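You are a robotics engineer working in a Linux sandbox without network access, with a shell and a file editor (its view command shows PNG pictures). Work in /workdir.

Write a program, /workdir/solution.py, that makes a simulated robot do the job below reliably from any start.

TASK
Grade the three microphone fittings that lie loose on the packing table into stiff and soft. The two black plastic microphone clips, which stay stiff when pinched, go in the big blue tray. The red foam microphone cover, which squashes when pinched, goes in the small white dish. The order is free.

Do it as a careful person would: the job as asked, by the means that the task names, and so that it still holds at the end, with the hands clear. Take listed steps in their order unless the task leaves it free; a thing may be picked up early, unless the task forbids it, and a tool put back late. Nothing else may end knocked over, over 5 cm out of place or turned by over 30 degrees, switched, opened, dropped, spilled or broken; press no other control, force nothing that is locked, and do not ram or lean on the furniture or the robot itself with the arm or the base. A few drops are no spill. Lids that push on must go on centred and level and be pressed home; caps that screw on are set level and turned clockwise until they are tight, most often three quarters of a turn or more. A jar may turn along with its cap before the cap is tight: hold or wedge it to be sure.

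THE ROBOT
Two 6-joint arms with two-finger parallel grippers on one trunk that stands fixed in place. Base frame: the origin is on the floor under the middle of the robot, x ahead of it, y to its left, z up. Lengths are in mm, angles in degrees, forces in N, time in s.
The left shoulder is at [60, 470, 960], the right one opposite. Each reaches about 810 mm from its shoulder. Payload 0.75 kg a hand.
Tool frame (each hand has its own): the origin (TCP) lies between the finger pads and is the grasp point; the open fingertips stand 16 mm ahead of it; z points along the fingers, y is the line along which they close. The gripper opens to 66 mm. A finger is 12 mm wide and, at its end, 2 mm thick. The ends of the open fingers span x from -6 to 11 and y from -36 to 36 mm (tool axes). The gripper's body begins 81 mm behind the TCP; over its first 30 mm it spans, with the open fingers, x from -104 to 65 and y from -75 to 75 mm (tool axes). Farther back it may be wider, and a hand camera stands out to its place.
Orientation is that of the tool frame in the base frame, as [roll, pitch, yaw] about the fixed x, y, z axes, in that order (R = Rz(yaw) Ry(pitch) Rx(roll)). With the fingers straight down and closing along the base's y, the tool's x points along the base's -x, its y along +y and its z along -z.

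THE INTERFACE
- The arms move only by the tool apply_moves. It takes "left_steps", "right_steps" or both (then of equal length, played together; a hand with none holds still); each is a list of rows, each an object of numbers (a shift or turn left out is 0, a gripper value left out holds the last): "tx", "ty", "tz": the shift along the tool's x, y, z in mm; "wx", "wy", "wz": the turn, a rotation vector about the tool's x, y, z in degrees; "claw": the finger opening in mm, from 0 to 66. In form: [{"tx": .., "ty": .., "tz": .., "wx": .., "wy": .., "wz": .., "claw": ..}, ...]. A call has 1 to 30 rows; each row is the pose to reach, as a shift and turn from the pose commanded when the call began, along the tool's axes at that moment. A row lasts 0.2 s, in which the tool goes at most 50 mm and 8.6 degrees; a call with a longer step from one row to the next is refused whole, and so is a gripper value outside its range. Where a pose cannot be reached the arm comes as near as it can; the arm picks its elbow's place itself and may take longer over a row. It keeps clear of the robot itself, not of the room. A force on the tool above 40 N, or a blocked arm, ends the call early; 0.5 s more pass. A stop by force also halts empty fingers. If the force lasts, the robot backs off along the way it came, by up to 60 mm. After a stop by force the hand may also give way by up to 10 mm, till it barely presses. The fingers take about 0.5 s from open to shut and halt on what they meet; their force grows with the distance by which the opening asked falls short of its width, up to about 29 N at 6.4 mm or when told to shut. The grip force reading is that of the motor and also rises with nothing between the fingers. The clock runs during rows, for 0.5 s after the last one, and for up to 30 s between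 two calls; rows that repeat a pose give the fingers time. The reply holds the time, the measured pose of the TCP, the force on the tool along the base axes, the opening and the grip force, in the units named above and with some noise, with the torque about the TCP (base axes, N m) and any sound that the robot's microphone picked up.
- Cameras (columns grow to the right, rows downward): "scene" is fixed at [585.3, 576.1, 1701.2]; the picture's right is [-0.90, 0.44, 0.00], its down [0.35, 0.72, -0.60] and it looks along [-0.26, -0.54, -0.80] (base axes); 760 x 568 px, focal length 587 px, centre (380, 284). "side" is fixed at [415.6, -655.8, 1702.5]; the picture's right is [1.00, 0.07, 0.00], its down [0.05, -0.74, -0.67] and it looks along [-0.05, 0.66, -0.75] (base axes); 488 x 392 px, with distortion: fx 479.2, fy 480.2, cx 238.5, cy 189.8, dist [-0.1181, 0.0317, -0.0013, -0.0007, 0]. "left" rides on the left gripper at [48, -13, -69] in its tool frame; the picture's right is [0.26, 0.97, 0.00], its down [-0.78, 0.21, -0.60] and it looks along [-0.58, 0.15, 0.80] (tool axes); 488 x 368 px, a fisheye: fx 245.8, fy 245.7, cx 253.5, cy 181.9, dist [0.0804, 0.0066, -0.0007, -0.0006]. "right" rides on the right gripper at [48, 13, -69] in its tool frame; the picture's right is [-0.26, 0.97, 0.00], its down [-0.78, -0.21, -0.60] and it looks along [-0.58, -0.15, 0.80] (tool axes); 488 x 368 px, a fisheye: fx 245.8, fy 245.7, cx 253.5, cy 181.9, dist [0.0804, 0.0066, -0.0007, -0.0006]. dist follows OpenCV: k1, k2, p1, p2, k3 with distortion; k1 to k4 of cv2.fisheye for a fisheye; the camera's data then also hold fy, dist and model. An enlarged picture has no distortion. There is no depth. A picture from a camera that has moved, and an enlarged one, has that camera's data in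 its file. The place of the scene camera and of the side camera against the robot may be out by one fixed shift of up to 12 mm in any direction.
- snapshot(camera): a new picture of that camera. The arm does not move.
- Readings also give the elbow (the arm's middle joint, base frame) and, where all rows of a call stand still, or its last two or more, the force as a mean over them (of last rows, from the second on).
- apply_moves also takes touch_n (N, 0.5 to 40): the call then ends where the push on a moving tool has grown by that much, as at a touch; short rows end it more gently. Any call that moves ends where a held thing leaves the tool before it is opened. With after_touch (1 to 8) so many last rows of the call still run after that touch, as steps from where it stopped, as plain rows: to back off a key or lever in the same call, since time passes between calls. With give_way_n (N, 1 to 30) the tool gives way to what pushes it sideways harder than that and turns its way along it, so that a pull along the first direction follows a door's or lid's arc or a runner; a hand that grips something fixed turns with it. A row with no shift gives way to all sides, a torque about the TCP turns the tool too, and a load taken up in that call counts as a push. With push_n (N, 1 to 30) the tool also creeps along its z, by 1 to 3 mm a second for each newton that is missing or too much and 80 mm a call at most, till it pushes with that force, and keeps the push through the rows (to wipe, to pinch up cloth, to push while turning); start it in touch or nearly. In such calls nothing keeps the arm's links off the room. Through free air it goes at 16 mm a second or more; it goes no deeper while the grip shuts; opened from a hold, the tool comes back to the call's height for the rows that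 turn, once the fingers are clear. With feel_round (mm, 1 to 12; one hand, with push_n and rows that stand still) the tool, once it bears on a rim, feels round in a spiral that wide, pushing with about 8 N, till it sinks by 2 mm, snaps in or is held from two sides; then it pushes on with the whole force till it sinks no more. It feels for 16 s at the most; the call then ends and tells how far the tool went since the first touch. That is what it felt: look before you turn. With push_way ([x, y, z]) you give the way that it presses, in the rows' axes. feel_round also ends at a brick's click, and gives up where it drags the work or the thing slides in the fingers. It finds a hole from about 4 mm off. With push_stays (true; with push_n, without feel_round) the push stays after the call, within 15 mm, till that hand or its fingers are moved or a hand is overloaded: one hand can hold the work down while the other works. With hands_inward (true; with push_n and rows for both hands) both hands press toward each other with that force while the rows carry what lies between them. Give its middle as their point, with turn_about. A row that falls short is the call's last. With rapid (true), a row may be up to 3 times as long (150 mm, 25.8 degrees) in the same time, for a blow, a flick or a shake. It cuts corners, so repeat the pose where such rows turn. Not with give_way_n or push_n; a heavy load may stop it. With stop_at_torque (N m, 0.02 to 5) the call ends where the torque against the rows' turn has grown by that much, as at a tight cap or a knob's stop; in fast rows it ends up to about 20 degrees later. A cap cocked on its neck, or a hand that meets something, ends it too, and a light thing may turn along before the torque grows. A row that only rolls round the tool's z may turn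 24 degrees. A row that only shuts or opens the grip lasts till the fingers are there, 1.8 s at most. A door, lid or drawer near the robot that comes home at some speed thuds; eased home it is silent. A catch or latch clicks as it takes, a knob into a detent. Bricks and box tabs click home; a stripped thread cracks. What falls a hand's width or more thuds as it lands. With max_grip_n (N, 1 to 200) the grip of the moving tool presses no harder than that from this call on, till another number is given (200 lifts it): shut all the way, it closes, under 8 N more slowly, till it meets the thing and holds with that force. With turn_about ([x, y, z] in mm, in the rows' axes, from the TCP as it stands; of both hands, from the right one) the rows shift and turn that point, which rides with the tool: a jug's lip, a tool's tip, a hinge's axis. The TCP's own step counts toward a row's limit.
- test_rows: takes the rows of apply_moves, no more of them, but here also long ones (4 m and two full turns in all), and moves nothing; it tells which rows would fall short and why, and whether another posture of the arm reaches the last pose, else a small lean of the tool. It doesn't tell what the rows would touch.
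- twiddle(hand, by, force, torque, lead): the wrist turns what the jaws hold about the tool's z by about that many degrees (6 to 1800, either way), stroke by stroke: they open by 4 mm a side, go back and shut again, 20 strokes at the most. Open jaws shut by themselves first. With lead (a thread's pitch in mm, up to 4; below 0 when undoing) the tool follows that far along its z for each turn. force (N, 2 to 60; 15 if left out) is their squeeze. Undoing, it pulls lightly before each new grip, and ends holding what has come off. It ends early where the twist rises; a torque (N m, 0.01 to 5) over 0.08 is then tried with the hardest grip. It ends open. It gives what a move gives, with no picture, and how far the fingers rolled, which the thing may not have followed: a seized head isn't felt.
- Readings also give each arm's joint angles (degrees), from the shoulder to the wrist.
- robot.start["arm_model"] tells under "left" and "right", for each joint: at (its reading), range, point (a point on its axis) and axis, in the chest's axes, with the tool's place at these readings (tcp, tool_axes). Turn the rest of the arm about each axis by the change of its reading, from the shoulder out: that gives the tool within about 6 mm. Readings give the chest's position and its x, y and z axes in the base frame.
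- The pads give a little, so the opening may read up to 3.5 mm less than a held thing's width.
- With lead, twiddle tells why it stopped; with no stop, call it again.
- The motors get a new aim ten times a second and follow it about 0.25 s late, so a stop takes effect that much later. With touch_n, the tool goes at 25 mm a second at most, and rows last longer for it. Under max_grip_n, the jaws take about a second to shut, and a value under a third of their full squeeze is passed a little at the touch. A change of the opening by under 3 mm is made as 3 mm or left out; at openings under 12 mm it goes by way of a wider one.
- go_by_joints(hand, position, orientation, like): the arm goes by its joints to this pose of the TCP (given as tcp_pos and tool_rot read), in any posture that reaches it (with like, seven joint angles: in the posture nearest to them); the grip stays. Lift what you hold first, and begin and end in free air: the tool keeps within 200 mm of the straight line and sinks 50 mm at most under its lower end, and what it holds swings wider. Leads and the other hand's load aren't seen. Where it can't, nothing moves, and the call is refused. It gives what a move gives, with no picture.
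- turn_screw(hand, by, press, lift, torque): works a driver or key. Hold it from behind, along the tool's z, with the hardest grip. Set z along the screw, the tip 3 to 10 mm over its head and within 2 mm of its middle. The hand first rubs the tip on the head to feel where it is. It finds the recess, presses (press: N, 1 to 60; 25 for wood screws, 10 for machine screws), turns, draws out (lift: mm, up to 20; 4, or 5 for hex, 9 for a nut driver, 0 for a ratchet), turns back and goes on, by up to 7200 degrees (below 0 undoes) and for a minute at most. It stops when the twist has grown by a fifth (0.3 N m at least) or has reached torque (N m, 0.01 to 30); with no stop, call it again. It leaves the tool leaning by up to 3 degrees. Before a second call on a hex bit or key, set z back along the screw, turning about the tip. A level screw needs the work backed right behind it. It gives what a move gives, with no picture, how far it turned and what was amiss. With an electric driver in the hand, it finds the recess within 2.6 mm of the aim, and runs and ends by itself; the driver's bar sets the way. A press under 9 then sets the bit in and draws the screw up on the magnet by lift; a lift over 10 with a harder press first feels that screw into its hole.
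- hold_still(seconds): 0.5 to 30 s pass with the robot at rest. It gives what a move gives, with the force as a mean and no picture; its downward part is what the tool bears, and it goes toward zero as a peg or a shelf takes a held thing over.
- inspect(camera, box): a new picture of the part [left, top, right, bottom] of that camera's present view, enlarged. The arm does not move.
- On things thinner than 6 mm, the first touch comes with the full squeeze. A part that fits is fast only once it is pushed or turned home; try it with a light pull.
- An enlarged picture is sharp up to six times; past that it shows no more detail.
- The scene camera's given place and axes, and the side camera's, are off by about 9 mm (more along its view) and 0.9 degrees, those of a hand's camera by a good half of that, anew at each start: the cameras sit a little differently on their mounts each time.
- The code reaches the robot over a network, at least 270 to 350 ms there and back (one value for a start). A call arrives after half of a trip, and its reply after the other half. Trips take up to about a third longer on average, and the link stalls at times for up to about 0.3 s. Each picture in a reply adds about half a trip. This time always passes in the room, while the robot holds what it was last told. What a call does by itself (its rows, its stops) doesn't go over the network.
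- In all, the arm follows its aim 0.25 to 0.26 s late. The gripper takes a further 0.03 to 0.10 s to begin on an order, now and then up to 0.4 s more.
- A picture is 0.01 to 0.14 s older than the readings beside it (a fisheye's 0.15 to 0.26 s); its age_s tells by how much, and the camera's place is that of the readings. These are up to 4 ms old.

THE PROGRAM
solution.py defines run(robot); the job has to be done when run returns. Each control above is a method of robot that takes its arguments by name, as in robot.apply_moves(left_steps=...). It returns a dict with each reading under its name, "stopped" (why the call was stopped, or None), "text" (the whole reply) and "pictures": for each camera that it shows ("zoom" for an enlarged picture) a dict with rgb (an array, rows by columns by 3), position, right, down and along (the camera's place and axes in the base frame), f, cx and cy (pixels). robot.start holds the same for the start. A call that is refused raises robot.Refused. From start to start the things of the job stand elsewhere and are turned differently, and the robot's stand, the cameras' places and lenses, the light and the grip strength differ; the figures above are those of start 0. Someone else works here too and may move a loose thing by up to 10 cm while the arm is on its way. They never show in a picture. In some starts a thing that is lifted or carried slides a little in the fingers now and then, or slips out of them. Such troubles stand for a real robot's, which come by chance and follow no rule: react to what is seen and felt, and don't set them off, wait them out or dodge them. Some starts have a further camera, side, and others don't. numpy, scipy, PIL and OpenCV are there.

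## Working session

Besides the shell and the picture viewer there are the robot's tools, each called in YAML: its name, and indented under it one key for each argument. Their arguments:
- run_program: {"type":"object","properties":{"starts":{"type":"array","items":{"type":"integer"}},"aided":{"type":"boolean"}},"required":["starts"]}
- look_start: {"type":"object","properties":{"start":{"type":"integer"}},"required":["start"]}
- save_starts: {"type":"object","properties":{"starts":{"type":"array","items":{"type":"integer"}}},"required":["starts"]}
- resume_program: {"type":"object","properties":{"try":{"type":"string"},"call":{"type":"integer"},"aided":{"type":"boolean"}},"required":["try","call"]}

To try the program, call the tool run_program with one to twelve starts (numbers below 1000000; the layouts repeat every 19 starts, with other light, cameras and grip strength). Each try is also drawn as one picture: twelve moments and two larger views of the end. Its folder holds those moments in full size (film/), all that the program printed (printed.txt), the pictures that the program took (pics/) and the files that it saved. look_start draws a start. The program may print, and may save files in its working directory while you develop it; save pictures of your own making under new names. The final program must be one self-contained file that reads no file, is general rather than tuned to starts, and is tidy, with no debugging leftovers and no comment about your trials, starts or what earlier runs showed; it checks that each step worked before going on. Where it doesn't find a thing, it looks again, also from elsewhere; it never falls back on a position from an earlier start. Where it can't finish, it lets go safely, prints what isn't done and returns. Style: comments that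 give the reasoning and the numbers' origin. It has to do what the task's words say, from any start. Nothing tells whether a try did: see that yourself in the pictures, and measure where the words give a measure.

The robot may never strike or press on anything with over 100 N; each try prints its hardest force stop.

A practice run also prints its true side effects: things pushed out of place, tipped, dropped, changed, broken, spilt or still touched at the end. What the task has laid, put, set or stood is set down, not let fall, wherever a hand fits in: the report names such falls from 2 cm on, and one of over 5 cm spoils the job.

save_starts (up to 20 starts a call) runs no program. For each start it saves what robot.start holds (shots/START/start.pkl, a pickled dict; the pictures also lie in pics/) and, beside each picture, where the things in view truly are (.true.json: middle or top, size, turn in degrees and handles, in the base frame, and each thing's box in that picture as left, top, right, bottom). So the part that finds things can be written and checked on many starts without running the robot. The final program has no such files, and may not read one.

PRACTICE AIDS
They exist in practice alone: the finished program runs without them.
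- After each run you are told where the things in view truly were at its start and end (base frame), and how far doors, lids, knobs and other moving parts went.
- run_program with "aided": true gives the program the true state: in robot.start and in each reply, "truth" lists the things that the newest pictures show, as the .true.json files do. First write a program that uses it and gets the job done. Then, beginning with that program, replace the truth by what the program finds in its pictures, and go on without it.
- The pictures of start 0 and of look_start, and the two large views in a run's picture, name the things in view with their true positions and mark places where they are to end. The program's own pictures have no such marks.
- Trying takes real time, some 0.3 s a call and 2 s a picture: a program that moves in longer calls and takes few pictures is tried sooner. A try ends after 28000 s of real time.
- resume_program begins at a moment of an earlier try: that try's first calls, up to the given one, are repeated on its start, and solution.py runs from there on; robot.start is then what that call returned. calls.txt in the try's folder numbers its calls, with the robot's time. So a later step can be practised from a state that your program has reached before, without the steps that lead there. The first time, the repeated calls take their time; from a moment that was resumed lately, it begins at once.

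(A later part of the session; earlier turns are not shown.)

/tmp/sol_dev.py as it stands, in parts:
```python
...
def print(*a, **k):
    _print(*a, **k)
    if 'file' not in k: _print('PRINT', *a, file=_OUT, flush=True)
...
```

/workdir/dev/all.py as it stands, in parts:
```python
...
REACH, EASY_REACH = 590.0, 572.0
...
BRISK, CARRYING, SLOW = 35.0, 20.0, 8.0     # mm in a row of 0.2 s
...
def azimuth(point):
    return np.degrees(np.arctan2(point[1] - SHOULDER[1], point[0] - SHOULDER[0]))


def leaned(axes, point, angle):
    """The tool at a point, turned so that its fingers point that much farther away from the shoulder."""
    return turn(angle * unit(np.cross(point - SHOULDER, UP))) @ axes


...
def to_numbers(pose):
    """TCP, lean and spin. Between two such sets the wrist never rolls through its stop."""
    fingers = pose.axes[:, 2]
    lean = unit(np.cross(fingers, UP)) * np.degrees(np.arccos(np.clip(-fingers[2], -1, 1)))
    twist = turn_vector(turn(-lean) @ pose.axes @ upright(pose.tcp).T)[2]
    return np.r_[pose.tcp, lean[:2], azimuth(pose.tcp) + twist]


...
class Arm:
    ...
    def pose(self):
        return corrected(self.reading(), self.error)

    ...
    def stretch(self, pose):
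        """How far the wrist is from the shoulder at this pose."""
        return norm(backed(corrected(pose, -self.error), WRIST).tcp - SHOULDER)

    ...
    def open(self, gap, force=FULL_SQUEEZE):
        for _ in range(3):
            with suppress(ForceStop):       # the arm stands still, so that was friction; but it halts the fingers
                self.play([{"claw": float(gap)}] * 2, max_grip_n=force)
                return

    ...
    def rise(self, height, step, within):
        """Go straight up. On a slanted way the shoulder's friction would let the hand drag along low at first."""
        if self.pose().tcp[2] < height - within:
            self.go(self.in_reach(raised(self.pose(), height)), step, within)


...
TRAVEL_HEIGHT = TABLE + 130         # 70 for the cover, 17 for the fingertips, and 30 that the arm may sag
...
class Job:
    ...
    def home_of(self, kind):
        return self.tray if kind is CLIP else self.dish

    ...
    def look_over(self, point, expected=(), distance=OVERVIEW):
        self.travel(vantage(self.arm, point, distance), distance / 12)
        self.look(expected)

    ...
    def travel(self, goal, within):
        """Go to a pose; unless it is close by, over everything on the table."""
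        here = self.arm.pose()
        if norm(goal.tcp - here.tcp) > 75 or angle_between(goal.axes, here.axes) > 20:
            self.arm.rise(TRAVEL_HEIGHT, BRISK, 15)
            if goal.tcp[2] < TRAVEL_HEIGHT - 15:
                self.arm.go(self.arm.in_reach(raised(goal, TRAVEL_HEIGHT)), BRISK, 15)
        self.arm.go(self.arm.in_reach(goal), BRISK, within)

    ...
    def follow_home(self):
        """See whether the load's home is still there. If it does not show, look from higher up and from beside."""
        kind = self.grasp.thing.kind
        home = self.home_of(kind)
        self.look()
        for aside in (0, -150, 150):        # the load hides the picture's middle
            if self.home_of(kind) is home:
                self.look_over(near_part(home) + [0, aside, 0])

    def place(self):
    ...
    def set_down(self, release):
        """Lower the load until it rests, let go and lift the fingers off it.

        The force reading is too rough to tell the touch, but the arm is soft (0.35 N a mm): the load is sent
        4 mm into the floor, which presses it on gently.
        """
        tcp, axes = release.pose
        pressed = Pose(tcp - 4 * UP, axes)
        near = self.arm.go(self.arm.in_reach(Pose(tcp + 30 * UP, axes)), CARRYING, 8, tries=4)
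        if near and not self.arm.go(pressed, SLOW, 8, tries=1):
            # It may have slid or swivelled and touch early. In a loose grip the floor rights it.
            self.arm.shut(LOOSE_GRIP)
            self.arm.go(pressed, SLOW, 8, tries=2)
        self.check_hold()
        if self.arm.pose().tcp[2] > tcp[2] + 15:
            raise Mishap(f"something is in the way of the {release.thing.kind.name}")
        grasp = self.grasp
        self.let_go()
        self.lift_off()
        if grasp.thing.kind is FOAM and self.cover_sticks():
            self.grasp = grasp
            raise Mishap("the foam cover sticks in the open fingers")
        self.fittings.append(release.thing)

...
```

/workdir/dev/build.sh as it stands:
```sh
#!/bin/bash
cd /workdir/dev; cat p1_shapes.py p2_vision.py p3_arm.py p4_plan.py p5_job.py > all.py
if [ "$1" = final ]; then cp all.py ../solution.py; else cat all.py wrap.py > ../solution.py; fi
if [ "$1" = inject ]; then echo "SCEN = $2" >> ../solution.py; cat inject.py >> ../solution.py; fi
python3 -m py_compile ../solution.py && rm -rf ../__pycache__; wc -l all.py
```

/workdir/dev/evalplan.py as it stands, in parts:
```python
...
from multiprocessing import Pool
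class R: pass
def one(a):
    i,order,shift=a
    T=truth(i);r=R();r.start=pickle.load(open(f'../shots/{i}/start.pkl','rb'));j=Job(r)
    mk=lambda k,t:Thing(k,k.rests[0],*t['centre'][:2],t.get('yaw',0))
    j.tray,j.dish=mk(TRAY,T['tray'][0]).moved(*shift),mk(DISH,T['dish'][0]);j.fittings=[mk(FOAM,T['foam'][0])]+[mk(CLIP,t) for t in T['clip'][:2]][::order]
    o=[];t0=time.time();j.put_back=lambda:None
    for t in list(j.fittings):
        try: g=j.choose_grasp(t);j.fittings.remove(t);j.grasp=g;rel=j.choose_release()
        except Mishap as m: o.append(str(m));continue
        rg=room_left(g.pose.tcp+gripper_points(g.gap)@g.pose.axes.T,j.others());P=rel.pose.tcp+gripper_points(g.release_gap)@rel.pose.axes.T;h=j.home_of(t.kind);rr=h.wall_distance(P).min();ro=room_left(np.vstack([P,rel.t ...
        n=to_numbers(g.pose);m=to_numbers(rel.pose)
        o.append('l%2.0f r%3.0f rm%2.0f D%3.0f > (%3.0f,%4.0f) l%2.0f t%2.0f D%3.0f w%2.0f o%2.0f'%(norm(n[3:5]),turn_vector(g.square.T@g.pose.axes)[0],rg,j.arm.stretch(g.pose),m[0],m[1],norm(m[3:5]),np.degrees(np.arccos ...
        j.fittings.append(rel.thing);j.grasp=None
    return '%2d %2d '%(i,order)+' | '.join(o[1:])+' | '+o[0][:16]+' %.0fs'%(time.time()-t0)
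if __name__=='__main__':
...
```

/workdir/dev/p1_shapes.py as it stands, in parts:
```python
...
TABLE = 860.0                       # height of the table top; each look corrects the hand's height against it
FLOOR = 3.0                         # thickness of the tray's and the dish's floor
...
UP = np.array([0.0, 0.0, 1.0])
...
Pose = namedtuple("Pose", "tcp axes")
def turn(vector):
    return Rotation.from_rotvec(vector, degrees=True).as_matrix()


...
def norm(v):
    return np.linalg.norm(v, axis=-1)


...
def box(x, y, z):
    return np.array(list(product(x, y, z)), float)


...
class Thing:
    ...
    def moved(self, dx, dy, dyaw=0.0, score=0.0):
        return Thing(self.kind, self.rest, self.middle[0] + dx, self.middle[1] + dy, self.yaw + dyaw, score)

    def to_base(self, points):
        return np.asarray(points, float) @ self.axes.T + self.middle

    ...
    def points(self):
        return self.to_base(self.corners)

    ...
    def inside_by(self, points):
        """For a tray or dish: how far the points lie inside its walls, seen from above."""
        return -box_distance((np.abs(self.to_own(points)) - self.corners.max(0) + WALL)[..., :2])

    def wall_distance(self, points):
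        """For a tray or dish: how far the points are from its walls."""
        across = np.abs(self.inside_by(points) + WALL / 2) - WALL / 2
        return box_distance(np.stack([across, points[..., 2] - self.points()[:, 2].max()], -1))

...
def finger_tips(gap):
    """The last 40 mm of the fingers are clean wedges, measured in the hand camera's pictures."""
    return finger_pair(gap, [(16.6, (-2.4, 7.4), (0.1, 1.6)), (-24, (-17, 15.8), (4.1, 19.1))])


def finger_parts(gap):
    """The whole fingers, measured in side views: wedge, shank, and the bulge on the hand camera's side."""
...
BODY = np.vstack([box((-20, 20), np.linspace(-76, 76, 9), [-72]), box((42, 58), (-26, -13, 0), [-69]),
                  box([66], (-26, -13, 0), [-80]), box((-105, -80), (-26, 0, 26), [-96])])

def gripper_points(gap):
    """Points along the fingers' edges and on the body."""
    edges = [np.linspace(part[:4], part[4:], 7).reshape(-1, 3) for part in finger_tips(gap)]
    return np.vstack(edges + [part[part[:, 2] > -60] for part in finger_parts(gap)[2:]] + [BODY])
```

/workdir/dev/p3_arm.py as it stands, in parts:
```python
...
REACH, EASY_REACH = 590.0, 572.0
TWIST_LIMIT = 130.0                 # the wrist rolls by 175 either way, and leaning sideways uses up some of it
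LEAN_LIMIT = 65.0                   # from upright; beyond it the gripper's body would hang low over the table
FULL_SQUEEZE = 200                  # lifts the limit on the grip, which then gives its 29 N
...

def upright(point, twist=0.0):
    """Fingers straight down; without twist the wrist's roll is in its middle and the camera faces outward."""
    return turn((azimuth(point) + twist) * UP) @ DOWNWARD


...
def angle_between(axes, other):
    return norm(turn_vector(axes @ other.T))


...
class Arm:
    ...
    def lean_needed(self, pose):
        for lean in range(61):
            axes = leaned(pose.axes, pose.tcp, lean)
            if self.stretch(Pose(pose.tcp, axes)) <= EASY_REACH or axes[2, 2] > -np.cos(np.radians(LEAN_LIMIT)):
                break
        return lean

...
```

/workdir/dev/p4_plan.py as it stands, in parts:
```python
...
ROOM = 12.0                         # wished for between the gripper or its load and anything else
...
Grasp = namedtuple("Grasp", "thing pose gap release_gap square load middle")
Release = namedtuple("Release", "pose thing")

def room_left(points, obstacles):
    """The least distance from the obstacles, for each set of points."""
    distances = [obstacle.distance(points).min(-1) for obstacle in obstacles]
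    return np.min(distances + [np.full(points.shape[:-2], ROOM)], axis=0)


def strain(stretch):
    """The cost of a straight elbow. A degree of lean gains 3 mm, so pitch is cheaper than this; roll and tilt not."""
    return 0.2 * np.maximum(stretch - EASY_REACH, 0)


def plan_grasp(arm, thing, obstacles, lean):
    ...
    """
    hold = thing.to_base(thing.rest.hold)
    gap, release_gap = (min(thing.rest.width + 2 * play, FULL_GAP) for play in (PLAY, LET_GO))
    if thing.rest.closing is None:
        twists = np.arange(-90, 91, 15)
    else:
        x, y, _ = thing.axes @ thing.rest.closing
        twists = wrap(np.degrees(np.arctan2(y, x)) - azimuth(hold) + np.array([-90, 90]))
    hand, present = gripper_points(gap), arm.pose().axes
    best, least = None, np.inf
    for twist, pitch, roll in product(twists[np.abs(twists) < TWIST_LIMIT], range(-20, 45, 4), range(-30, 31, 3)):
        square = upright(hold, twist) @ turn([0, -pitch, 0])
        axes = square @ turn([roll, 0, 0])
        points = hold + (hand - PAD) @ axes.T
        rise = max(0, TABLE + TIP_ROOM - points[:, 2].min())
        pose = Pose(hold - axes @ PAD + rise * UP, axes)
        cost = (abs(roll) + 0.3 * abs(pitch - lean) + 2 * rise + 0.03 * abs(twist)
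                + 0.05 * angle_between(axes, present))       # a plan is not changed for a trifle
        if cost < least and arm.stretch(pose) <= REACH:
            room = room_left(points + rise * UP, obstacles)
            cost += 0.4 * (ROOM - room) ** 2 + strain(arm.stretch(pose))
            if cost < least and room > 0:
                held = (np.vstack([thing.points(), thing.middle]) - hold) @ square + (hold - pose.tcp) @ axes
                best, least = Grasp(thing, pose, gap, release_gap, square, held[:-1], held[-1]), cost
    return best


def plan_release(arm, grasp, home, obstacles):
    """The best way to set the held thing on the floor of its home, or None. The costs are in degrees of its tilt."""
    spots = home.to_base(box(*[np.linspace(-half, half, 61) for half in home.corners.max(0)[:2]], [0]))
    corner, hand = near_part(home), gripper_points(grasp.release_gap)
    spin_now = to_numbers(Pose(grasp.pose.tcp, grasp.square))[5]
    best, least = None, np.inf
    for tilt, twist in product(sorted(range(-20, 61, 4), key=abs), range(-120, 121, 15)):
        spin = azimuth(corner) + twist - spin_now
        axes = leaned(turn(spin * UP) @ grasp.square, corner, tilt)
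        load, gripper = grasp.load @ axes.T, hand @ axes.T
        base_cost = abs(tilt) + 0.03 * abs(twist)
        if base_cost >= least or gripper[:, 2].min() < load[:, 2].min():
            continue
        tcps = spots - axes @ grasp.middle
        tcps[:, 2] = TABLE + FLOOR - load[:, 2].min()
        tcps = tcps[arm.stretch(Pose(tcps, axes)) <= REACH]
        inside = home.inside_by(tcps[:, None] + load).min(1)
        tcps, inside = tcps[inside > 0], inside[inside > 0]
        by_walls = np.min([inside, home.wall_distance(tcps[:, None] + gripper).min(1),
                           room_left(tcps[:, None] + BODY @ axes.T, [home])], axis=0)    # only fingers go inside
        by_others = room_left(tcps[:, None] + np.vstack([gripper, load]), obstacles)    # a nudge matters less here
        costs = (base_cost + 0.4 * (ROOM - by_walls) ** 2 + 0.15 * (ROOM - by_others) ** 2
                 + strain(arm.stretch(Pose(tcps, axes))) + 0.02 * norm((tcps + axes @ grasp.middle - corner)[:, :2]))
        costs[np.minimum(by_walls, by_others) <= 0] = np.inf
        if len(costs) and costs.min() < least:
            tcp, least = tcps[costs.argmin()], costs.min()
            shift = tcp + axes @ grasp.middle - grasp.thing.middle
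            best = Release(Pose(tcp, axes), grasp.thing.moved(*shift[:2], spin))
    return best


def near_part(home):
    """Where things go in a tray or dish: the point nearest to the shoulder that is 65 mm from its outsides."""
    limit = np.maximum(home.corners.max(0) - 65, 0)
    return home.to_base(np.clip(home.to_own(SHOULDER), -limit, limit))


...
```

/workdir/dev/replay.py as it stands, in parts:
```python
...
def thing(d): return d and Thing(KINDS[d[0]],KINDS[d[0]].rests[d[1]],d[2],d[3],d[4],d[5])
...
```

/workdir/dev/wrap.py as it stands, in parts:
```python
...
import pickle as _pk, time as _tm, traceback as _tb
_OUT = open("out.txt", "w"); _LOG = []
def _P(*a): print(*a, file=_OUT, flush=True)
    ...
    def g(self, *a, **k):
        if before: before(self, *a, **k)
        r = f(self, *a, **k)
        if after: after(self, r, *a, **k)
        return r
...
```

```bash
cd /workdir/dev; python3 - <<'E'
def sub(f,a,b):
    s=open(f).read(); assert s.count(a)==1,(f,a,s.count(a)); open(f,'w').write(s.replace(a,b))
s=open('p4_plan.py').read()
a=s.index('def plan_release'); b=s.index('def near_part')
s=s[:a]+'''def plan_release(arm, grasp, home, obstacles):
    """The best way to set the held thing on the floor of its home, or None. The costs are in degrees of its tilt.

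    Only the fingers go inside. At a far tray the leaning hand's camera comes down near the rim; where the hand
    would not fit otherwise, it lets go up to 12 mm over the floor.
    """
    spots = home.to_base(box(*[np.linspace(-half, half, 61) for half in home.corners.max(0)[:2]], [0]))
    corner, fingers = near_part(home), finger_points(grasp.release_gap)
    spin_now = to_numbers(Pose(grasp.pose.tcp, grasp.square))[5]
    best, least = None, np.inf
    for tilt, height, twist in product(sorted(range(-20, 61, 4), key=abs), (0, 6, 12), range(-120, 121, 15)):
        spin = azimuth(corner) + twist - spin_now
        axes = leaned(turn(spin * UP) @ grasp.square, corner, tilt)
        load, hand, body = grasp.load @ axes.T, fingers @ axes.T, BODY @ axes.T
        base_cost = abs(tilt) + 3 * height + 0.03 * abs(twist)
        if base_cost >= least or hand[:, 2].min() < load[:, 2].min():
            continue
        tcps = spots - axes @ grasp.middle
        tcps[:, 2] = TABLE + FLOOR + height - load[:, 2].min()
        tcps = tcps[arm.stretch(Pose(tcps, axes)) <= REACH]
        tcps = tcps[home.inside_by(tcps + axes @ grasp.middle) > 0, None]
        rooms = np.minimum([home.inside_by(tcps + load).min(1), home.wall_distance(tcps + hand).min(1),
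                            room_left(tcps + body, [home]),
                            room_left(tcps + np.vstack([load, hand, body]), obstacles)], ROOM)
        costs = (base_cost + [0.4, 0.4, 0.4, 0.15] @ (ROOM - rooms) ** 2       # a nudge of a fitting matters least
                 + strain(arm.stretch(Pose(tcps[:, 0], axes)))
                 + 0.02 * norm((tcps[:, 0] + axes @ grasp.middle - corner)[:, :2]))
        costs[rooms.min(0) <= 0] = np.inf
        if len(costs) and costs.min() < least:
            tcp, least = tcps[costs.argmin(), 0], costs.min()
            shift = tcp + axes @ grasp.middle - grasp.thing.middle
            best = Release(Pose(tcp, axes), grasp.thing.moved(*shift[:2], spin))
    return best


'''+s[b:]
open('p4_plan.py','w').write(s)
sub('p4_plan.py','hand, present = gripper_points(gap), arm.pose().axes','hand, present = np.vstack([finger_points(gap), BODY]), arm.pose().axes')
sub('p1_shapes.py','''def gripper_points(gap):
    """Points along the fingers' edges and on the body."""
    edges = [np.linspace(part[:4], part[4:], 7).reshape(-1, 3) for part in finger_tips(gap)]
    return np.vstack(edges + [part[part[:, 2] > -60] for part in finger_parts(gap)[2:]] + [BODY])
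''','''def finger_points(gap):
    """And those on the fingers: along the wedges' edges, and the shanks' corners."""
    edges = [np.linspace(part[:4], part[4:], 7).reshape(-1, 3) for part in finger_tips(gap)]
    return np.vstack(edges + [part[part[:, 2] > -60] for part in finger_parts(gap)[2:]])
''')
sub('p5_job.py','''            self.arm.rise(TRAVEL_HEIGHT, BRISK, 15)
            if goal''','''            self.arm.rise(max(TRAVEL_HEIGHT, min(goal.tcp[2], here.tcp[2] + 30)), BRISK, 15)
            if goal''')
sub('p5_job.py','''            if self.home_of(kind) is home:
                self.look_over(near_part(home) + [0, aside, 0])''','''            if self.home_of(kind) is home:
                with suppress(ForceStop):   # drawing back from full stretch can read as that; the next look goes on
                    self.look_over(near_part(home) + [0, aside, 0])''')
sub('p5_job.py','''CARRYING, 8, tries=4)''','''CARRYING, 12, tries=4)''')
s=open('wrap.py').read()
if 'def gripper_points' not in s: s=s.replace('_OUT = open','def gripper_points(gap): return np.vstack([finger_points(gap), BODY])\n_OUT = open',1); open('wrap.py','w').write(s)
s=open('evalplan.py').read()
s=s.replace("class R: pass","class R: pass\nif 'gripper_points' not in dir(): gripper_points=lambda gap:np.vstack([finger_points(gap),BODY])")
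s=s.replace("w%2.0f o%2.0f'","w%2.0f o%2.0f i%2.0f h%2.0f'").replace("rr,ro))","rr,ro,h.inside_by(rel.thing.points()).min(),(rel.pose.tcp+g.load@rel.pose.axes.T)[:,2].min()-863))").replace("+' | '+o[0][:16]","")
open('evalplan.py','w').write(s)
E
./build.sh; awk 'length>120' all.py; python3 evalplan.py | awk '$2==1||$1==7||$1==11||$1==9||$1==4'; python3 evalplan.py all.py m
```

```text
1252 all.py
 0  1 l20 r  0 rm12 D413 > (486, -28) l24 t 4 D589 w12 o12 i22 h 0 | l20 r  0 rm12 D506 > (414, -43) l20 t 0 D573 w12 o12 i11 h 0 13s
 1  1 l 8 r  0 rm12 D456 > (478,  42) l12 t 4 D579 w14 o12 i12 h 0 | l 8 r  0 rm12 D536 > (418,  24) l 8 t 0 D562 w17 o12 i25 h 0 13s
 2  1 l20 r  0 rm12 D442 > (479, -10) l24 t 4 D583 w13 o12 i18 h 0 | l20 r  0 rm12 D532 > (422, -36) l20 t 0 D569 w16 o12 i23 h 0 12s
 3  1 l20 r  0 rm12 D412 > (479, -10) l24 t 4 D583 w13 o12 i18 h 0 | l20 r  0 rm12 D556 > (422, -36) l20 t 0 D569 w16 o12 i23 h 0 12s
 4  1 l32 r  0 rm12 D456 > (486, -73) l36 t 4 D589 w10 o12 i29 h 0 | l36 r -3 rm12 D588 > (425, -77) l36 t 0 D569 w12 o12 i37 h 0 16s
 4 -1 l36 r -3 rm12 D588 > (405, -65) l33 t 4 D581 w 9 o12 i21 h 0 | l32 r  0 rm12 D456 > (464, -81) l32 t 0 D588 w13 o10 i34 h 0 17s
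 5  1 l32 r  0 rm12 D509 > (490, -74) l40 t 8 D581 w13 o12 i12 h 0 | l32 r  0 rm12 D573 > (428, -85) l32 t 0 D571 w13 o12 i22 h 0 13s
 6  1 l28 r  0 rm12 D407 > (532, -42) l36 t 8 D589 w15 o12 i33 h 0 | l28 r  0 rm12 D525 > (467, -49) l28 t 0 D582 w11 o12 i29 h 0 13s
 7  1 l40 r  0 rm12 D523 > (536, -73) l48 t 8 D589 w11 o12 i12 h 6 | l44 r 21 rm12 D582 > (473, -81) l36 t 4 D581 w12 o12 i34 h 0 26s
 7 -1 l44 r 21 rm12 D582 > (537, -71) l48 t 8 D588 w 6 o12 i29 h 6 | l40 r  0 rm12 D523 > (480, -84) l44 t 4 D584 w11 o10 i21 h 0 46s
 8  1 l20 r  0 rm12 D404 > (479, -10) l24 t 4 D583 w13 o12 i18 h 0 | l20 r  0 rm12 D492 > (417, -23) l20 t 0 D556 w12 o12 i25 h 0 12s
 9  1 l 4 r  0 rm12 D575 > (452,-102) l36 t32 D586 w12 o12 i60 h 0 | l35 r 15 rm12 D580 > (411, -69) l32 t 0 D584 w13 o12 i26 h 0 24s
 9 -1 l35 r 15 rm12 D580 > (486, -73) l36 t 4 D589 w10 o12 i29 h 0 | l 4 r  0 rm12 D575 > (419, -55) l20 t16 D584 w12 o12 i13 h 0 17s
10  1 l32 r  0 rm12 D395 > (490, -74) l40 t 8 D581 w13 o12 i12 h 0 | l32 r  0 rm12 D557 > (428, -85) l32 t 0 D571 w13 o12 i22 h 0 12s
11  1 l40 r  0 rm12 D489 > (537, -71) l48 t 8 D588 w 6 o12 i29 h 6 | l44 r -3 rm12 D583 > (477, -89) l44 t 0 D587 w 9 o11 i26 h 0 47s
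11 -1 l44 r -3 rm12 D583 > (533, -73) l48 t 4 D588 w 8 o12 i12 h 6 | l40 r  0 rm12 D489 > (473, -81) l36 t 4 D581 w12 o12 i34 h 0 29s
12  1 l20 r  0 rm12 D443 > (479, -10) l24 t 4 D583 w13 o12 i18 h 0 | l20 r  0 rm12 D538 > (417, -23) l20 t 0 D556 w12 o12 i25 h 0 12s
13  1 l32 r  0 rm12 D472 > (486, -73) l36 t 4 D589 w10 o12 i29 h 0 | l32 r  0 rm12 D502 > (424, -81) l32 t 0 D565 w13 o12 i34 h 0 15s
14  1 l20 r  0 rm12 D430 > (479, -10) l24 t 4 D583 w13 o12 i18 h 0 | l20 r  0 rm12 D480 > (417, -23) l20 t 0 D556 w12 o12 i25 h 0 12s
15  1 l32 r  0 rm12 D445 > (490, -74) l40 t 8 D581 w13 o12 i12 h 0 | l27 r 12 rm12 D581 > (417, -66) l24 t 0 D580 w11 o12 i20 h 0 13s
16  1 l29 r -6 rm10 D571 > (492, -27) l28 t 0 D584 w16 o12 i12 h 0 | l20 r  0 rm12 D552 > (417, -23) l20 t 0 D556 w12 o12 i25 h 0 8s
17  1 l20 r  0 rm12 D475 > (486, -28) l24 t 4 D589 w12 o12 i22 h 0 | l28 r -3 rm12 D586 > (424, -60) l28 t 0 D561 w14 o12 i37 h 0 9s
18  1 l20 r  0 rm12 D423 > (479, -10) l24 t 4 D583 w13 o12 i18 h 0 | l20 r  0 rm12 D555 > (417, -23) l20 t 0 D556 w12 o12 i25 h 0 9s
 7  1 l44 r  0 rm12 D519 > (501,-162) l68 t24 D587 w 7 o12 i 8 h12 | l48 r 21 rm12 D582 > (437,-168) l63 t20 D569 w 1 o12 i 5 h 0 45s
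 7 -1 l48 r 21 rm12 D582 > (431,-137) l47 t 4 D589 w 0 o12 i-0 h 0 | l44 r  0 rm12 D519 > (484,-163) l64 t20 D584 w 7 o10 i 8 h12 47s
 7  1 l44 r  0 rm12 D519 > (566,-125) l76 t32 D587 w 4 o12 i 5 h12 | l48 r 21 rm12 D582 > (512,-144) l67 t24 D584 w 1 o 9 i11 h 0 36s
 7 -1 l48 r 21 rm12 D582 > (504,-170) l83 t40 D589 w 0 o12 i 4 h 0 | l44 r  0 rm12 D519 > (532,-133) l64 t20 D588 w 7 o 7 i 9 h12 35s
 7  1 l44 r  0 rm12 D519 > (555,-110) l64 t20 D585 w 7 o12 i13 h12 | l48 r 21 rm12 D582 > (587, -57) l56 t12 D589 w 0 o12 i15 h 0 54s
 7 -1 l48 r 21 rm12 D582 > (538,-119) l60 t16 D587 w 1 o12 i 5 h 0 | l44 r  0 rm12 D519 > (570, -71) l56 t12 D587 w 6 o12 i12 h 6 56s
 7  1 l44 r  0 rm12 D519 > (560, -99) l60 t16 D588 w 7 o12 i 9 h12 | l48 r 21 rm12 D582 > (502,-114) l48 t 4 D589 w 5 o 9 i33 h 6 58s
 7 -1 l48 r 21 rm12 D582 > (552, -80) l76 t40 D589 w 2 o12 i12 h 0 | l44 r  0 rm12 D519 > (494,-114) l52 t 8 D581 w 5 o10 i11 h 6 67s
11  1 l44 r  0 rm12 D485 > (431,-137) l47 t 4 D589 w 0 o12 i-0 h 0 | l44 r -3 rm12 D583 > (484,-163) l64 t20 D584 w 7 o10 i 8 h12 48s
11 -1 l44 r -3 rm12 D583 > (501,-162) l68 t24 D587 w 7 o12 i 8 h12 | l44 r  0 rm12 D485 > (437,-168) l63 t20 D569 w 1 o12 i 5 h 0 44s
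11  1 l44 r  0 rm12 D485 > (504,-170) l83 t40 D589 w 0 o12 i 4 h 0 | l44 r -3 rm12 D583 > (532,-133) l64 t20 D588 w 7 o 7 i 9 h12 36s
11 -1 l44 r -3 rm12 D583 > (566,-125) l76 t32 D587 w 4 o12 i 5 h12 | l44 r  0 rm12 D485 > (512,-144) l67 t24 D584 w 1 o 9 i11 h 0 34s
11  1 l44 r  0 rm12 D485 > (538,-119) l60 t16 D587 w 1 o12 i 5 h 0 | l44 r -3 rm12 D583 > (570, -71) l56 t12 D587 w 6 o12 i12 h 6 58s
11 -1 l44 r -3 rm12 D583 > (555,-110) l64 t20 D585 w 7 o12 i13 h12 | l44 r  0 rm12 D485 > (587, -57) l56 t12 D589 w 0 o12 i15 h 0 54s
11  1 l44 r  0 rm12 D485 > (559, -86) l69 t28 D586 w 0 o10 i17 h 0 | l44 r -3 rm12 D583 > (504,-112) l48 t 4 D589 w 7 o12 i18 h 6 64s
11 -1 l44 r -3 rm12 D583 > (560, -99) l60 t16 D588 w 7 o12 i 9 h12 | l44 r  0 rm12 D485 > (502,-114) l48 t 4 D589 w 5 o 9 i33 h 6 58s
15  1 l44 r  0 rm12 D406 > (482,-168) l64 t20 D588 w 9 o12 i13 h12 | l45 r 12 rm12 D581 > (417,-161) l48 t 4 D589 w 8 o12 i21 h12 52s
15 -1 l45 r 12 rm12 D581 > (478,-147) l66 t24 D590 w 1 o12 i14 h 0 | l44 r  0 rm12 D406 > (421,-176) l52 t 8 D588 w 6 o12 i17 h 6 63s
15  1 l44 r  0 rm12 D406 > (526,-133) l64 t20 D585 w 7 o12 i 9 h12 | l45 r 12 rm12 D581 > (463,-133) l48 t 4 D588 w 0 o 9 i 8 h 0 54s
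15 -1 l45 r 12 rm12 D581 > (527,-112) l66 t24 D589 w 0 o12 i 8 h 0 | l44 r  0 rm12 D406 > (477,-141) l52 t 8 D588 w 7 o10 i13 h12 60s
15  1 l44 r  0 rm12 D406 > (581, -70) l60 t16 D589 w 7 o12 i12 h 6 | l27 r 12 rm12 D581 > (516, -74) l40 t16 D589 w 4 o12 i30 h 0 54s
15 -1 l27 r 12 rm12 D581 > (498, -43) l37 t16 D581 w 0 o12 i 4 h 0 | l44 r  0 rm12 D406 > (553, -72) l52 t 8 D588 w 8 o 9 i12 h 6 40s
15  1 l44 r  0 rm12 D406 > (520,-106) l56 t12 D585 w 7 o12 i12 h 6 | l45 r 12 rm11 D581 > (459,-115) l40 t 4 D588 w 9 o12 i34 h 0 34s
15 -1 l45 r 12 rm11 D581 > (512,-105) l52 t 8 D588 w 9 o12 i29 h12 | l44 r  0 rm12 D406 > (456,-110) l40 t 4 D581 w 6 o12 i13 h 0 31s
```

```bash
cd /workdir/dev; python3 - <<'E'
def sub(f,a,b):
    s=open(f).read(); assert s.count(a)==1,(f,a,s.count(a)); open(f,'w').write(s.replace(a,b))
s=open('p4_plan.py').read()
a=s.index('def room_left'); b=s.index('def strain')
s=s[:a]+'''def crowding(distances):
    """The cost of coming close to something, from the distances of a set of points; endless if they touch."""
    room = np.minimum(distances.min(-1), ROOM)
    return np.where(room > 0, 0.4 * (ROOM - room) ** 2, np.inf)


'''+s[b:]
a=s.index('    for tilt, height, twist in'); b=s.index('            shift = tcp + axes')
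s=s[:a]+'''    for height, tilt, twist in product((0, 6, 12), sorted(range(-20, 61, 4), key=abs), range(-120, 121, 15)):
        spin = azimuth(corner) + twist - spin_now
        axes = leaned(turn(spin * UP) @ grasp.square, corner, tilt)
        load, hand, body = grasp.load @ axes.T, fingers @ axes.T, BODY @ axes.T
        cost = abs(tilt) + 2 * height + 0.03 * abs(twist)
        if cost >= least or hand[:, 2].min() < load[:, 2].min() or leans_too_far(axes):
            continue
        tcps = spots - axes @ grasp.middle
        tcps[:, 2] = TABLE + FLOOR + height - load[:, 2].min()
        costs = cost + strain(arm.stretch(Pose(tcps, axes))) + 0.02 * norm((spots - corner)[:, :2])
        checks = [(1, home.inside_by, load), (1, home.distance, body), (1, home.wall_distance, hand)]
        checks += [(0.4, other.distance, np.vstack([load, hand, body])) for other in obstacles]     # a nudge at worst
        for weight, distance, points in checks:
            tcps, costs = tcps[costs < least], costs[costs < least]
            costs += weight * crowding(distance(tcps[:, None] + points))
        if len(costs) and costs.min() < least:
            tcp, least = tcps[costs.argmin()], costs.min()
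'''+s[b:]
open('p4_plan.py','w').write(s)
sub('p4_plan.py','''    return 0.2 * np.maximum(stretch - EASY_REACH, 0)''','''    return np.where(stretch <= REACH, 0.2 * np.maximum(stretch - EASY_REACH, 0), np.inf)''')
sub('p4_plan.py','''        cost = (abs(roll) + 0.3 * abs(pitch - lean) + 2 * rise + 0.03 * abs(twist)
                + 0.05 * angle_between(axes, present))       # a plan is not changed for a trifle
        if cost < least and arm.stretch(pose) <= REACH:
            room = room_left(points + rise * UP, obstacles)
            cost += 0.4 * (ROOM - room) ** 2 + strain(arm.stretch(pose))
            if cost < least and room > 0:
                held = (np.vstack([thing.points(), thing.middle]) - hold) @ square + (hold - pose.tcp) @ axes
                best, least = Grasp(thing, pose, gap, release_gap, square, held[:-1], held[-1]), cost
''','''        cost = (abs(roll) + 0.3 * abs(pitch - lean) + 2 * rise + 0.03 * abs(twist) + strain(arm.stretch(pose))
                + 0.05 * angle_between(axes, present))       # a plan is not changed for a trifle
        if cost < least:
            cost += sum(crowding(other.distance(points + rise * UP)) for other in obstacles)
        if cost < least:
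            held = (np.vstack([thing.points(), thing.middle]) - hold) @ square + (hold - pose.tcp) @ axes
            best, least = Grasp(thing, pose, gap, release_gap, square, held[:-1], held[-1]), cost
''')
sub('p3_arm.py','''LEAN_LIMIT = 65.0                   # from upright; beyond it the gripper's body would hang low over the table''','''LEAN_LIMIT = 70.0                   # from upright; beyond it the wrist would hang as low as the things on the table''')
sub('p3_arm.py','''axes[2, 2] > -np.cos(np.radians(LEAN_LIMIT)):''','''leans_too_far(axes):''')
sub('p3_arm.py','''def upright(point''','''def leans_too_far(axes):
    return -axes[2, 2] < np.cos(np.radians(LEAN_LIMIT))


def upright(point''')
s=open('wrap.py').read()
if 'def room_left' not in s: s=s.replace('_OUT = open','def room_left(p, obs): return min([o.distance(p).min() for o in obs] + [ROOM])\n_OUT = open',1); open('wrap.py','w').write(s)
s=open('evalplan.py').read()
s=s.replace("class R: pass","class R: pass\ndef room_left(p, obs): return min([o.distance(p).min() for o in obs] + [ROOM])",1)
open('evalplan.py','w').write(s)
E
./build.sh; awk 'length>120' all.py; export OMP_NUM_THREADS=1 OPENBLAS_NUM_THREADS=1; python3 evalplan.py | awk '$2==1||$1==7||$1==11||$1==9||$1==4'; python3 evalplan.py all.py m
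```

```text
1252 all.py
 0  1 l20 r  0 rm12 D413 > (486, -28) l24 t 4 D589 w12 o12 i22 h 0 | l20 r  0 rm12 D506 > (414, -43) l20 t 0 D573 w12 o12 i11 h 0 3s
 1  1 l 8 r  0 rm12 D456 > (478,  42) l12 t 4 D579 w14 o12 i12 h 0 | l 8 r  0 rm12 D536 > (418,  24) l 8 t 0 D562 w17 o12 i25 h 0 3s
 2  1 l20 r  0 rm12 D442 > (479, -10) l24 t 4 D583 w13 o12 i18 h 0 | l20 r  0 rm12 D532 > (422, -36) l20 t 0 D569 w16 o12 i23 h 0 2s
 3  1 l20 r  0 rm12 D412 > (479, -10) l24 t 4 D583 w13 o12 i18 h 0 | l20 r  0 rm12 D556 > (422, -36) l20 t 0 D569 w16 o12 i23 h 0 2s
 4  1 l32 r  0 rm12 D456 > (486, -73) l36 t 4 D589 w10 o12 i29 h 0 | l36 r -3 rm12 D588 > (425, -77) l36 t 0 D569 w12 o12 i37 h 0 3s
 4 -1 l36 r -3 rm12 D588 > (405, -65) l33 t 4 D581 w 9 o12 i21 h 0 | l32 r  0 rm12 D456 > (464, -81) l32 t 0 D588 w13 o10 i34 h 0 3s
 5  1 l32 r  0 rm12 D509 > (490, -74) l40 t 8 D581 w13 o12 i12 h 0 | l32 r  0 rm12 D573 > (428, -85) l32 t 0 D571 w13 o12 i22 h 0 2s
 6  1 l28 r  0 rm12 D407 > (532, -42) l36 t 8 D589 w15 o12 i33 h 0 | l28 r  0 rm12 D525 > (467, -49) l28 t 0 D582 w11 o12 i29 h 0 3s
 7  1 l40 r  0 rm12 D523 > (536, -73) l48 t 8 D589 w11 o12 i12 h 6 | l44 r 21 rm12 D582 > (473, -81) l36 t 4 D581 w12 o12 i34 h 0 4s
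 7 -1 l44 r 21 rm12 D582 > (527, -67) l44 t 4 D590 w10 o12 i25 h12 | l40 r  0 rm12 D523 > (471, -80) l36 t 4 D578 w 9 o10 i18 h 0 6s
 8  1 l20 r  0 rm12 D404 > (479, -10) l24 t 4 D583 w13 o12 i18 h 0 | l20 r  0 rm12 D492 > (417, -23) l20 t 0 D556 w12 o12 i25 h 0 2s
 9  1 l 4 r  0 rm12 D575 > (452,-102) l36 t32 D586 w12 o12 i60 h 0 | l35 r 15 rm12 D580 > (411, -69) l32 t 0 D584 w13 o12 i26 h 0 4s
 9 -1 l35 r 15 rm12 D580 > (486, -73) l36 t 4 D589 w10 o12 i29 h 0 | l 4 r  0 rm12 D575 > (419, -55) l20 t16 D584 w12 o12 i13 h 0 3s
10  1 l32 r  0 rm12 D395 > (490, -74) l40 t 8 D581 w13 o12 i12 h 0 | l32 r  0 rm12 D557 > (428, -85) l32 t 0 D571 w13 o12 i22 h 0 2s
11  1 l40 r  0 rm12 D489 > (527, -67) l44 t 4 D590 w10 o12 i25 h12 | l44 r -3 rm12 D583 > (472, -95) l44 t 0 D574 w10 o12 i22 h 6 7s
11 -1 l44 r -3 rm12 D583 > (533, -73) l48 t 4 D588 w 8 o12 i12 h 6 | l40 r  0 rm12 D489 > (473, -81) l36 t 4 D581 w12 o12 i34 h 0 4s
12  1 l20 r  0 rm12 D443 > (479, -10) l24 t 4 D583 w13 o12 i18 h 0 | l20 r  0 rm12 D538 > (417, -23) l20 t 0 D556 w12 o12 i25 h 0 2s
13  1 l32 r  0 rm12 D472 > (486, -73) l36 t 4 D589 w10 o12 i29 h 0 | l32 r  0 rm12 D502 > (424, -81) l32 t 0 D565 w13 o12 i34 h 0 2s
14  1 l20 r  0 rm12 D430 > (479, -10) l24 t 4 D583 w13 o12 i18 h 0 | l20 r  0 rm12 D480 > (417, -23) l20 t 0 D556 w12 o12 i25 h 0 2s
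15  1 l32 r  0 rm12 D445 > (490, -74) l40 t 8 D581 w13 o12 i12 h 0 | l27 r 12 rm12 D581 > (417, -66) l24 t 0 D580 w11 o12 i20 h 0 2s
16  1 l29 r -6 rm10 D571 > (492, -27) l28 t 0 D584 w16 o12 i12 h 0 | l20 r  0 rm12 D552 > (417, -23) l20 t 0 D556 w12 o12 i25 h 0 2s
17  1 l20 r  0 rm12 D475 > (486, -28) l24 t 4 D589 w12 o12 i22 h 0 | l28 r -3 rm12 D586 > (424, -60) l28 t 0 D561 w14 o12 i37 h 0 2s
18  1 l20 r  0 rm12 D423 > (479, -10) l24 t 4 D583 w13 o12 i18 h 0 | l20 r  0 rm12 D555 > (417, -23) l20 t 0 D556 w12 o12 i25 h 0 2s
 7  1 l44 r  0 rm12 D519 > (501,-162) l68 t24 D587 w 7 o12 i 8 h12 | l48 r 21 rm12 D582 > (437,-168) l63 t20 D569 w 1 o12 i 5 h 0 5s
 7 -1 l48 r 21 rm12 D582 > (431,-137) l47 t 4 D589 w 0 o12 i-0 h 0 | l44 r  0 rm12 D519 > (484,-163) l64 t20 D584 w 7 o10 i 8 h12 5s
 7  1 l44 r  0 rm12 D519 > (528,-138) l64 t20 D590 w 8 o12 i14 h12 | the hand cannot reach into the blue tray 5s
 7 -1 l48 r 21 rm12 D582 > (535,-122) l64 t20 D580 w 1 o12 i11 h 0 | l44 r  0 rm12 D519 > (516,-155) l68 t24 D590 w 6 o 1 i 7 h12 5s
 7  1 l44 r  0 rm12 D519 > (555,-114) l64 t20 D588 w 7 o12 i13 h12 | l48 r 21 rm12 D582 > (587, -57) l56 t12 D589 w 0 o12 i15 h 0 6s
 7 -1 l48 r 21 rm12 D582 > (607, -48) l69 t28 D590 w 0 o12 i11 h 0 | l44 r  0 rm12 D519 > (561, -75) l52 t 8 D589 w 9 o 9 i17 h12 6s
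 7  1 l44 r  0 rm12 D519 > (560, -99) l60 t16 D588 w 7 o12 i 9 h12 | l48 r 21 rm12 D582 > (502,-109) l48 t 4 D586 w 7 o10 i30 h12 6s
 7 -1 l48 r 21 rm12 D582 > (563, -86) l69 t28 D589 w 0 o12 i17 h 0 | l44 r  0 rm12 D519 > (504,-112) l48 t 4 D589 w 7 o12 i18 h 6 7s
11  1 l44 r  0 rm12 D485 > (431,-137) l47 t 4 D589 w 0 o12 i-0 h 0 | l44 r -3 rm12 D583 > (484,-163) l64 t20 D584 w 7 o10 i 8 h12 5s
11 -1 l44 r -3 rm12 D583 > (501,-162) l68 t24 D587 w 7 o12 i 8 h12 | l44 r  0 rm12 D485 > (437,-168) l63 t20 D569 w 1 o12 i 5 h 0 5s
11  1 l44 r  0 rm12 D485 > (535,-122) l64 t20 D580 w 1 o12 i11 h 0 | l44 r -3 rm12 D583 > (516,-155) l68 t24 D590 w 6 o 1 i 7 h12 5s
11 -1 l44 r -3 rm12 D583 > (528,-138) l64 t20 D590 w 8 o12 i14 h12 | the hand cannot reach into the blue tray 4s
11  1 l44 r  0 rm12 D485 > (537,-128) l64 t20 D587 w 1 o12 i 5 h12 | l44 r -3 rm12 D583 > (561, -71) l52 t 8 D586 w 9 o12 i15 h12 6s
11 -1 l44 r -3 rm12 D583 > (555,-114) l64 t20 D588 w 7 o12 i13 h12 | l44 r  0 rm12 D485 > (587, -57) l56 t12 D589 w 0 o12 i15 h 0 6s
11  1 l44 r  0 rm12 D485 > (559, -86) l69 t28 D586 w 0 o10 i17 h 0 | l44 r -3 rm12 D583 > (504,-112) l48 t 4 D589 w 7 o12 i18 h 6 7s
11 -1 l44 r -3 rm12 D583 > (560, -99) l60 t16 D588 w 7 o12 i 9 h12 | l44 r  0 rm12 D485 > (502,-109) l48 t 4 D586 w 7 o10 i30 h12 6s
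15  1 l44 r  0 rm12 D406 > (482,-168) l64 t20 D588 w 9 o12 i13 h12 | l45 r 12 rm12 D581 > (417,-161) l48 t 4 D589 w 8 o12 i21 h12 6s
15 -1 l45 r 12 rm12 D581 > (478,-147) l66 t24 D590 w 1 o12 i14 h 0 | l44 r  0 rm12 D406 > (418,-172) l52 t 8 D583 w10 o12 i13 h12 7s
15  1 l44 r  0 rm12 D406 > (526,-133) l64 t20 D585 w 7 o12 i 9 h12 | l45 r 12 rm12 D581 > (463,-133) l48 t 4 D588 w 0 o 9 i 8 h 0 6s
15 -1 l45 r 12 rm12 D581 > (534,-124) l63 t20 D590 w 0 o12 i15 h 0 | l44 r  0 rm12 D406 > (484,-140) l56 t12 D581 w10 o12 i13 h12 7s
15  1 l44 r  0 rm12 D406 > (581, -70) l60 t16 D590 w11 o12 i12 h12 | l27 r 12 rm12 D581 > (520, -63) l40 t16 D588 w10 o12 i20 h12 7s
15 -1 l27 r 12 rm12 D581 > (498, -43) l37 t16 D581 w 0 o12 i 4 h 0 | l44 r  0 rm12 D406 > (553, -72) l52 t 8 D588 w 8 o 9 i12 h 6 5s
15  1 l44 r  0 rm12 D406 > (524,-106) l56 t12 D588 w 7 o12 i12 h 6 | l45 r 12 rm11 D581 > (459,-115) l40 t 4 D588 w 9 o12 i34 h 0 5s
15 -1 l45 r 12 rm11 D581 > (519,-100) l52 t 8 D590 w 6 o12 i25 h12 | l44 r  0 rm12 D406 > (458,-113) l44 t 0 D575 w 9 o12 i18 h 6 4s
```

```bash
cd /workdir/dev; sed -i 's/abs(tilt) + 2 \* height/abs(tilt) + 3 * height/' p4_plan.py; ./build.sh; python3 -c "
for l in (7,9,11,4,6,10,15): print(l,[s for s in range(1020,1100) if s%19==l])"
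```

```text
1252 all.py
7 [1033, 1052, 1071, 1090]
9 [1035, 1054, 1073, 1092]
11 [1037, 1056, 1075, 1094]
4 [1030, 1049, 1068, 1087]
6 [1032, 1051, 1070, 1089]
10 [1036, 1055, 1074, 1093]
15 [1022, 1041, 1060, 1079, 1098]
```

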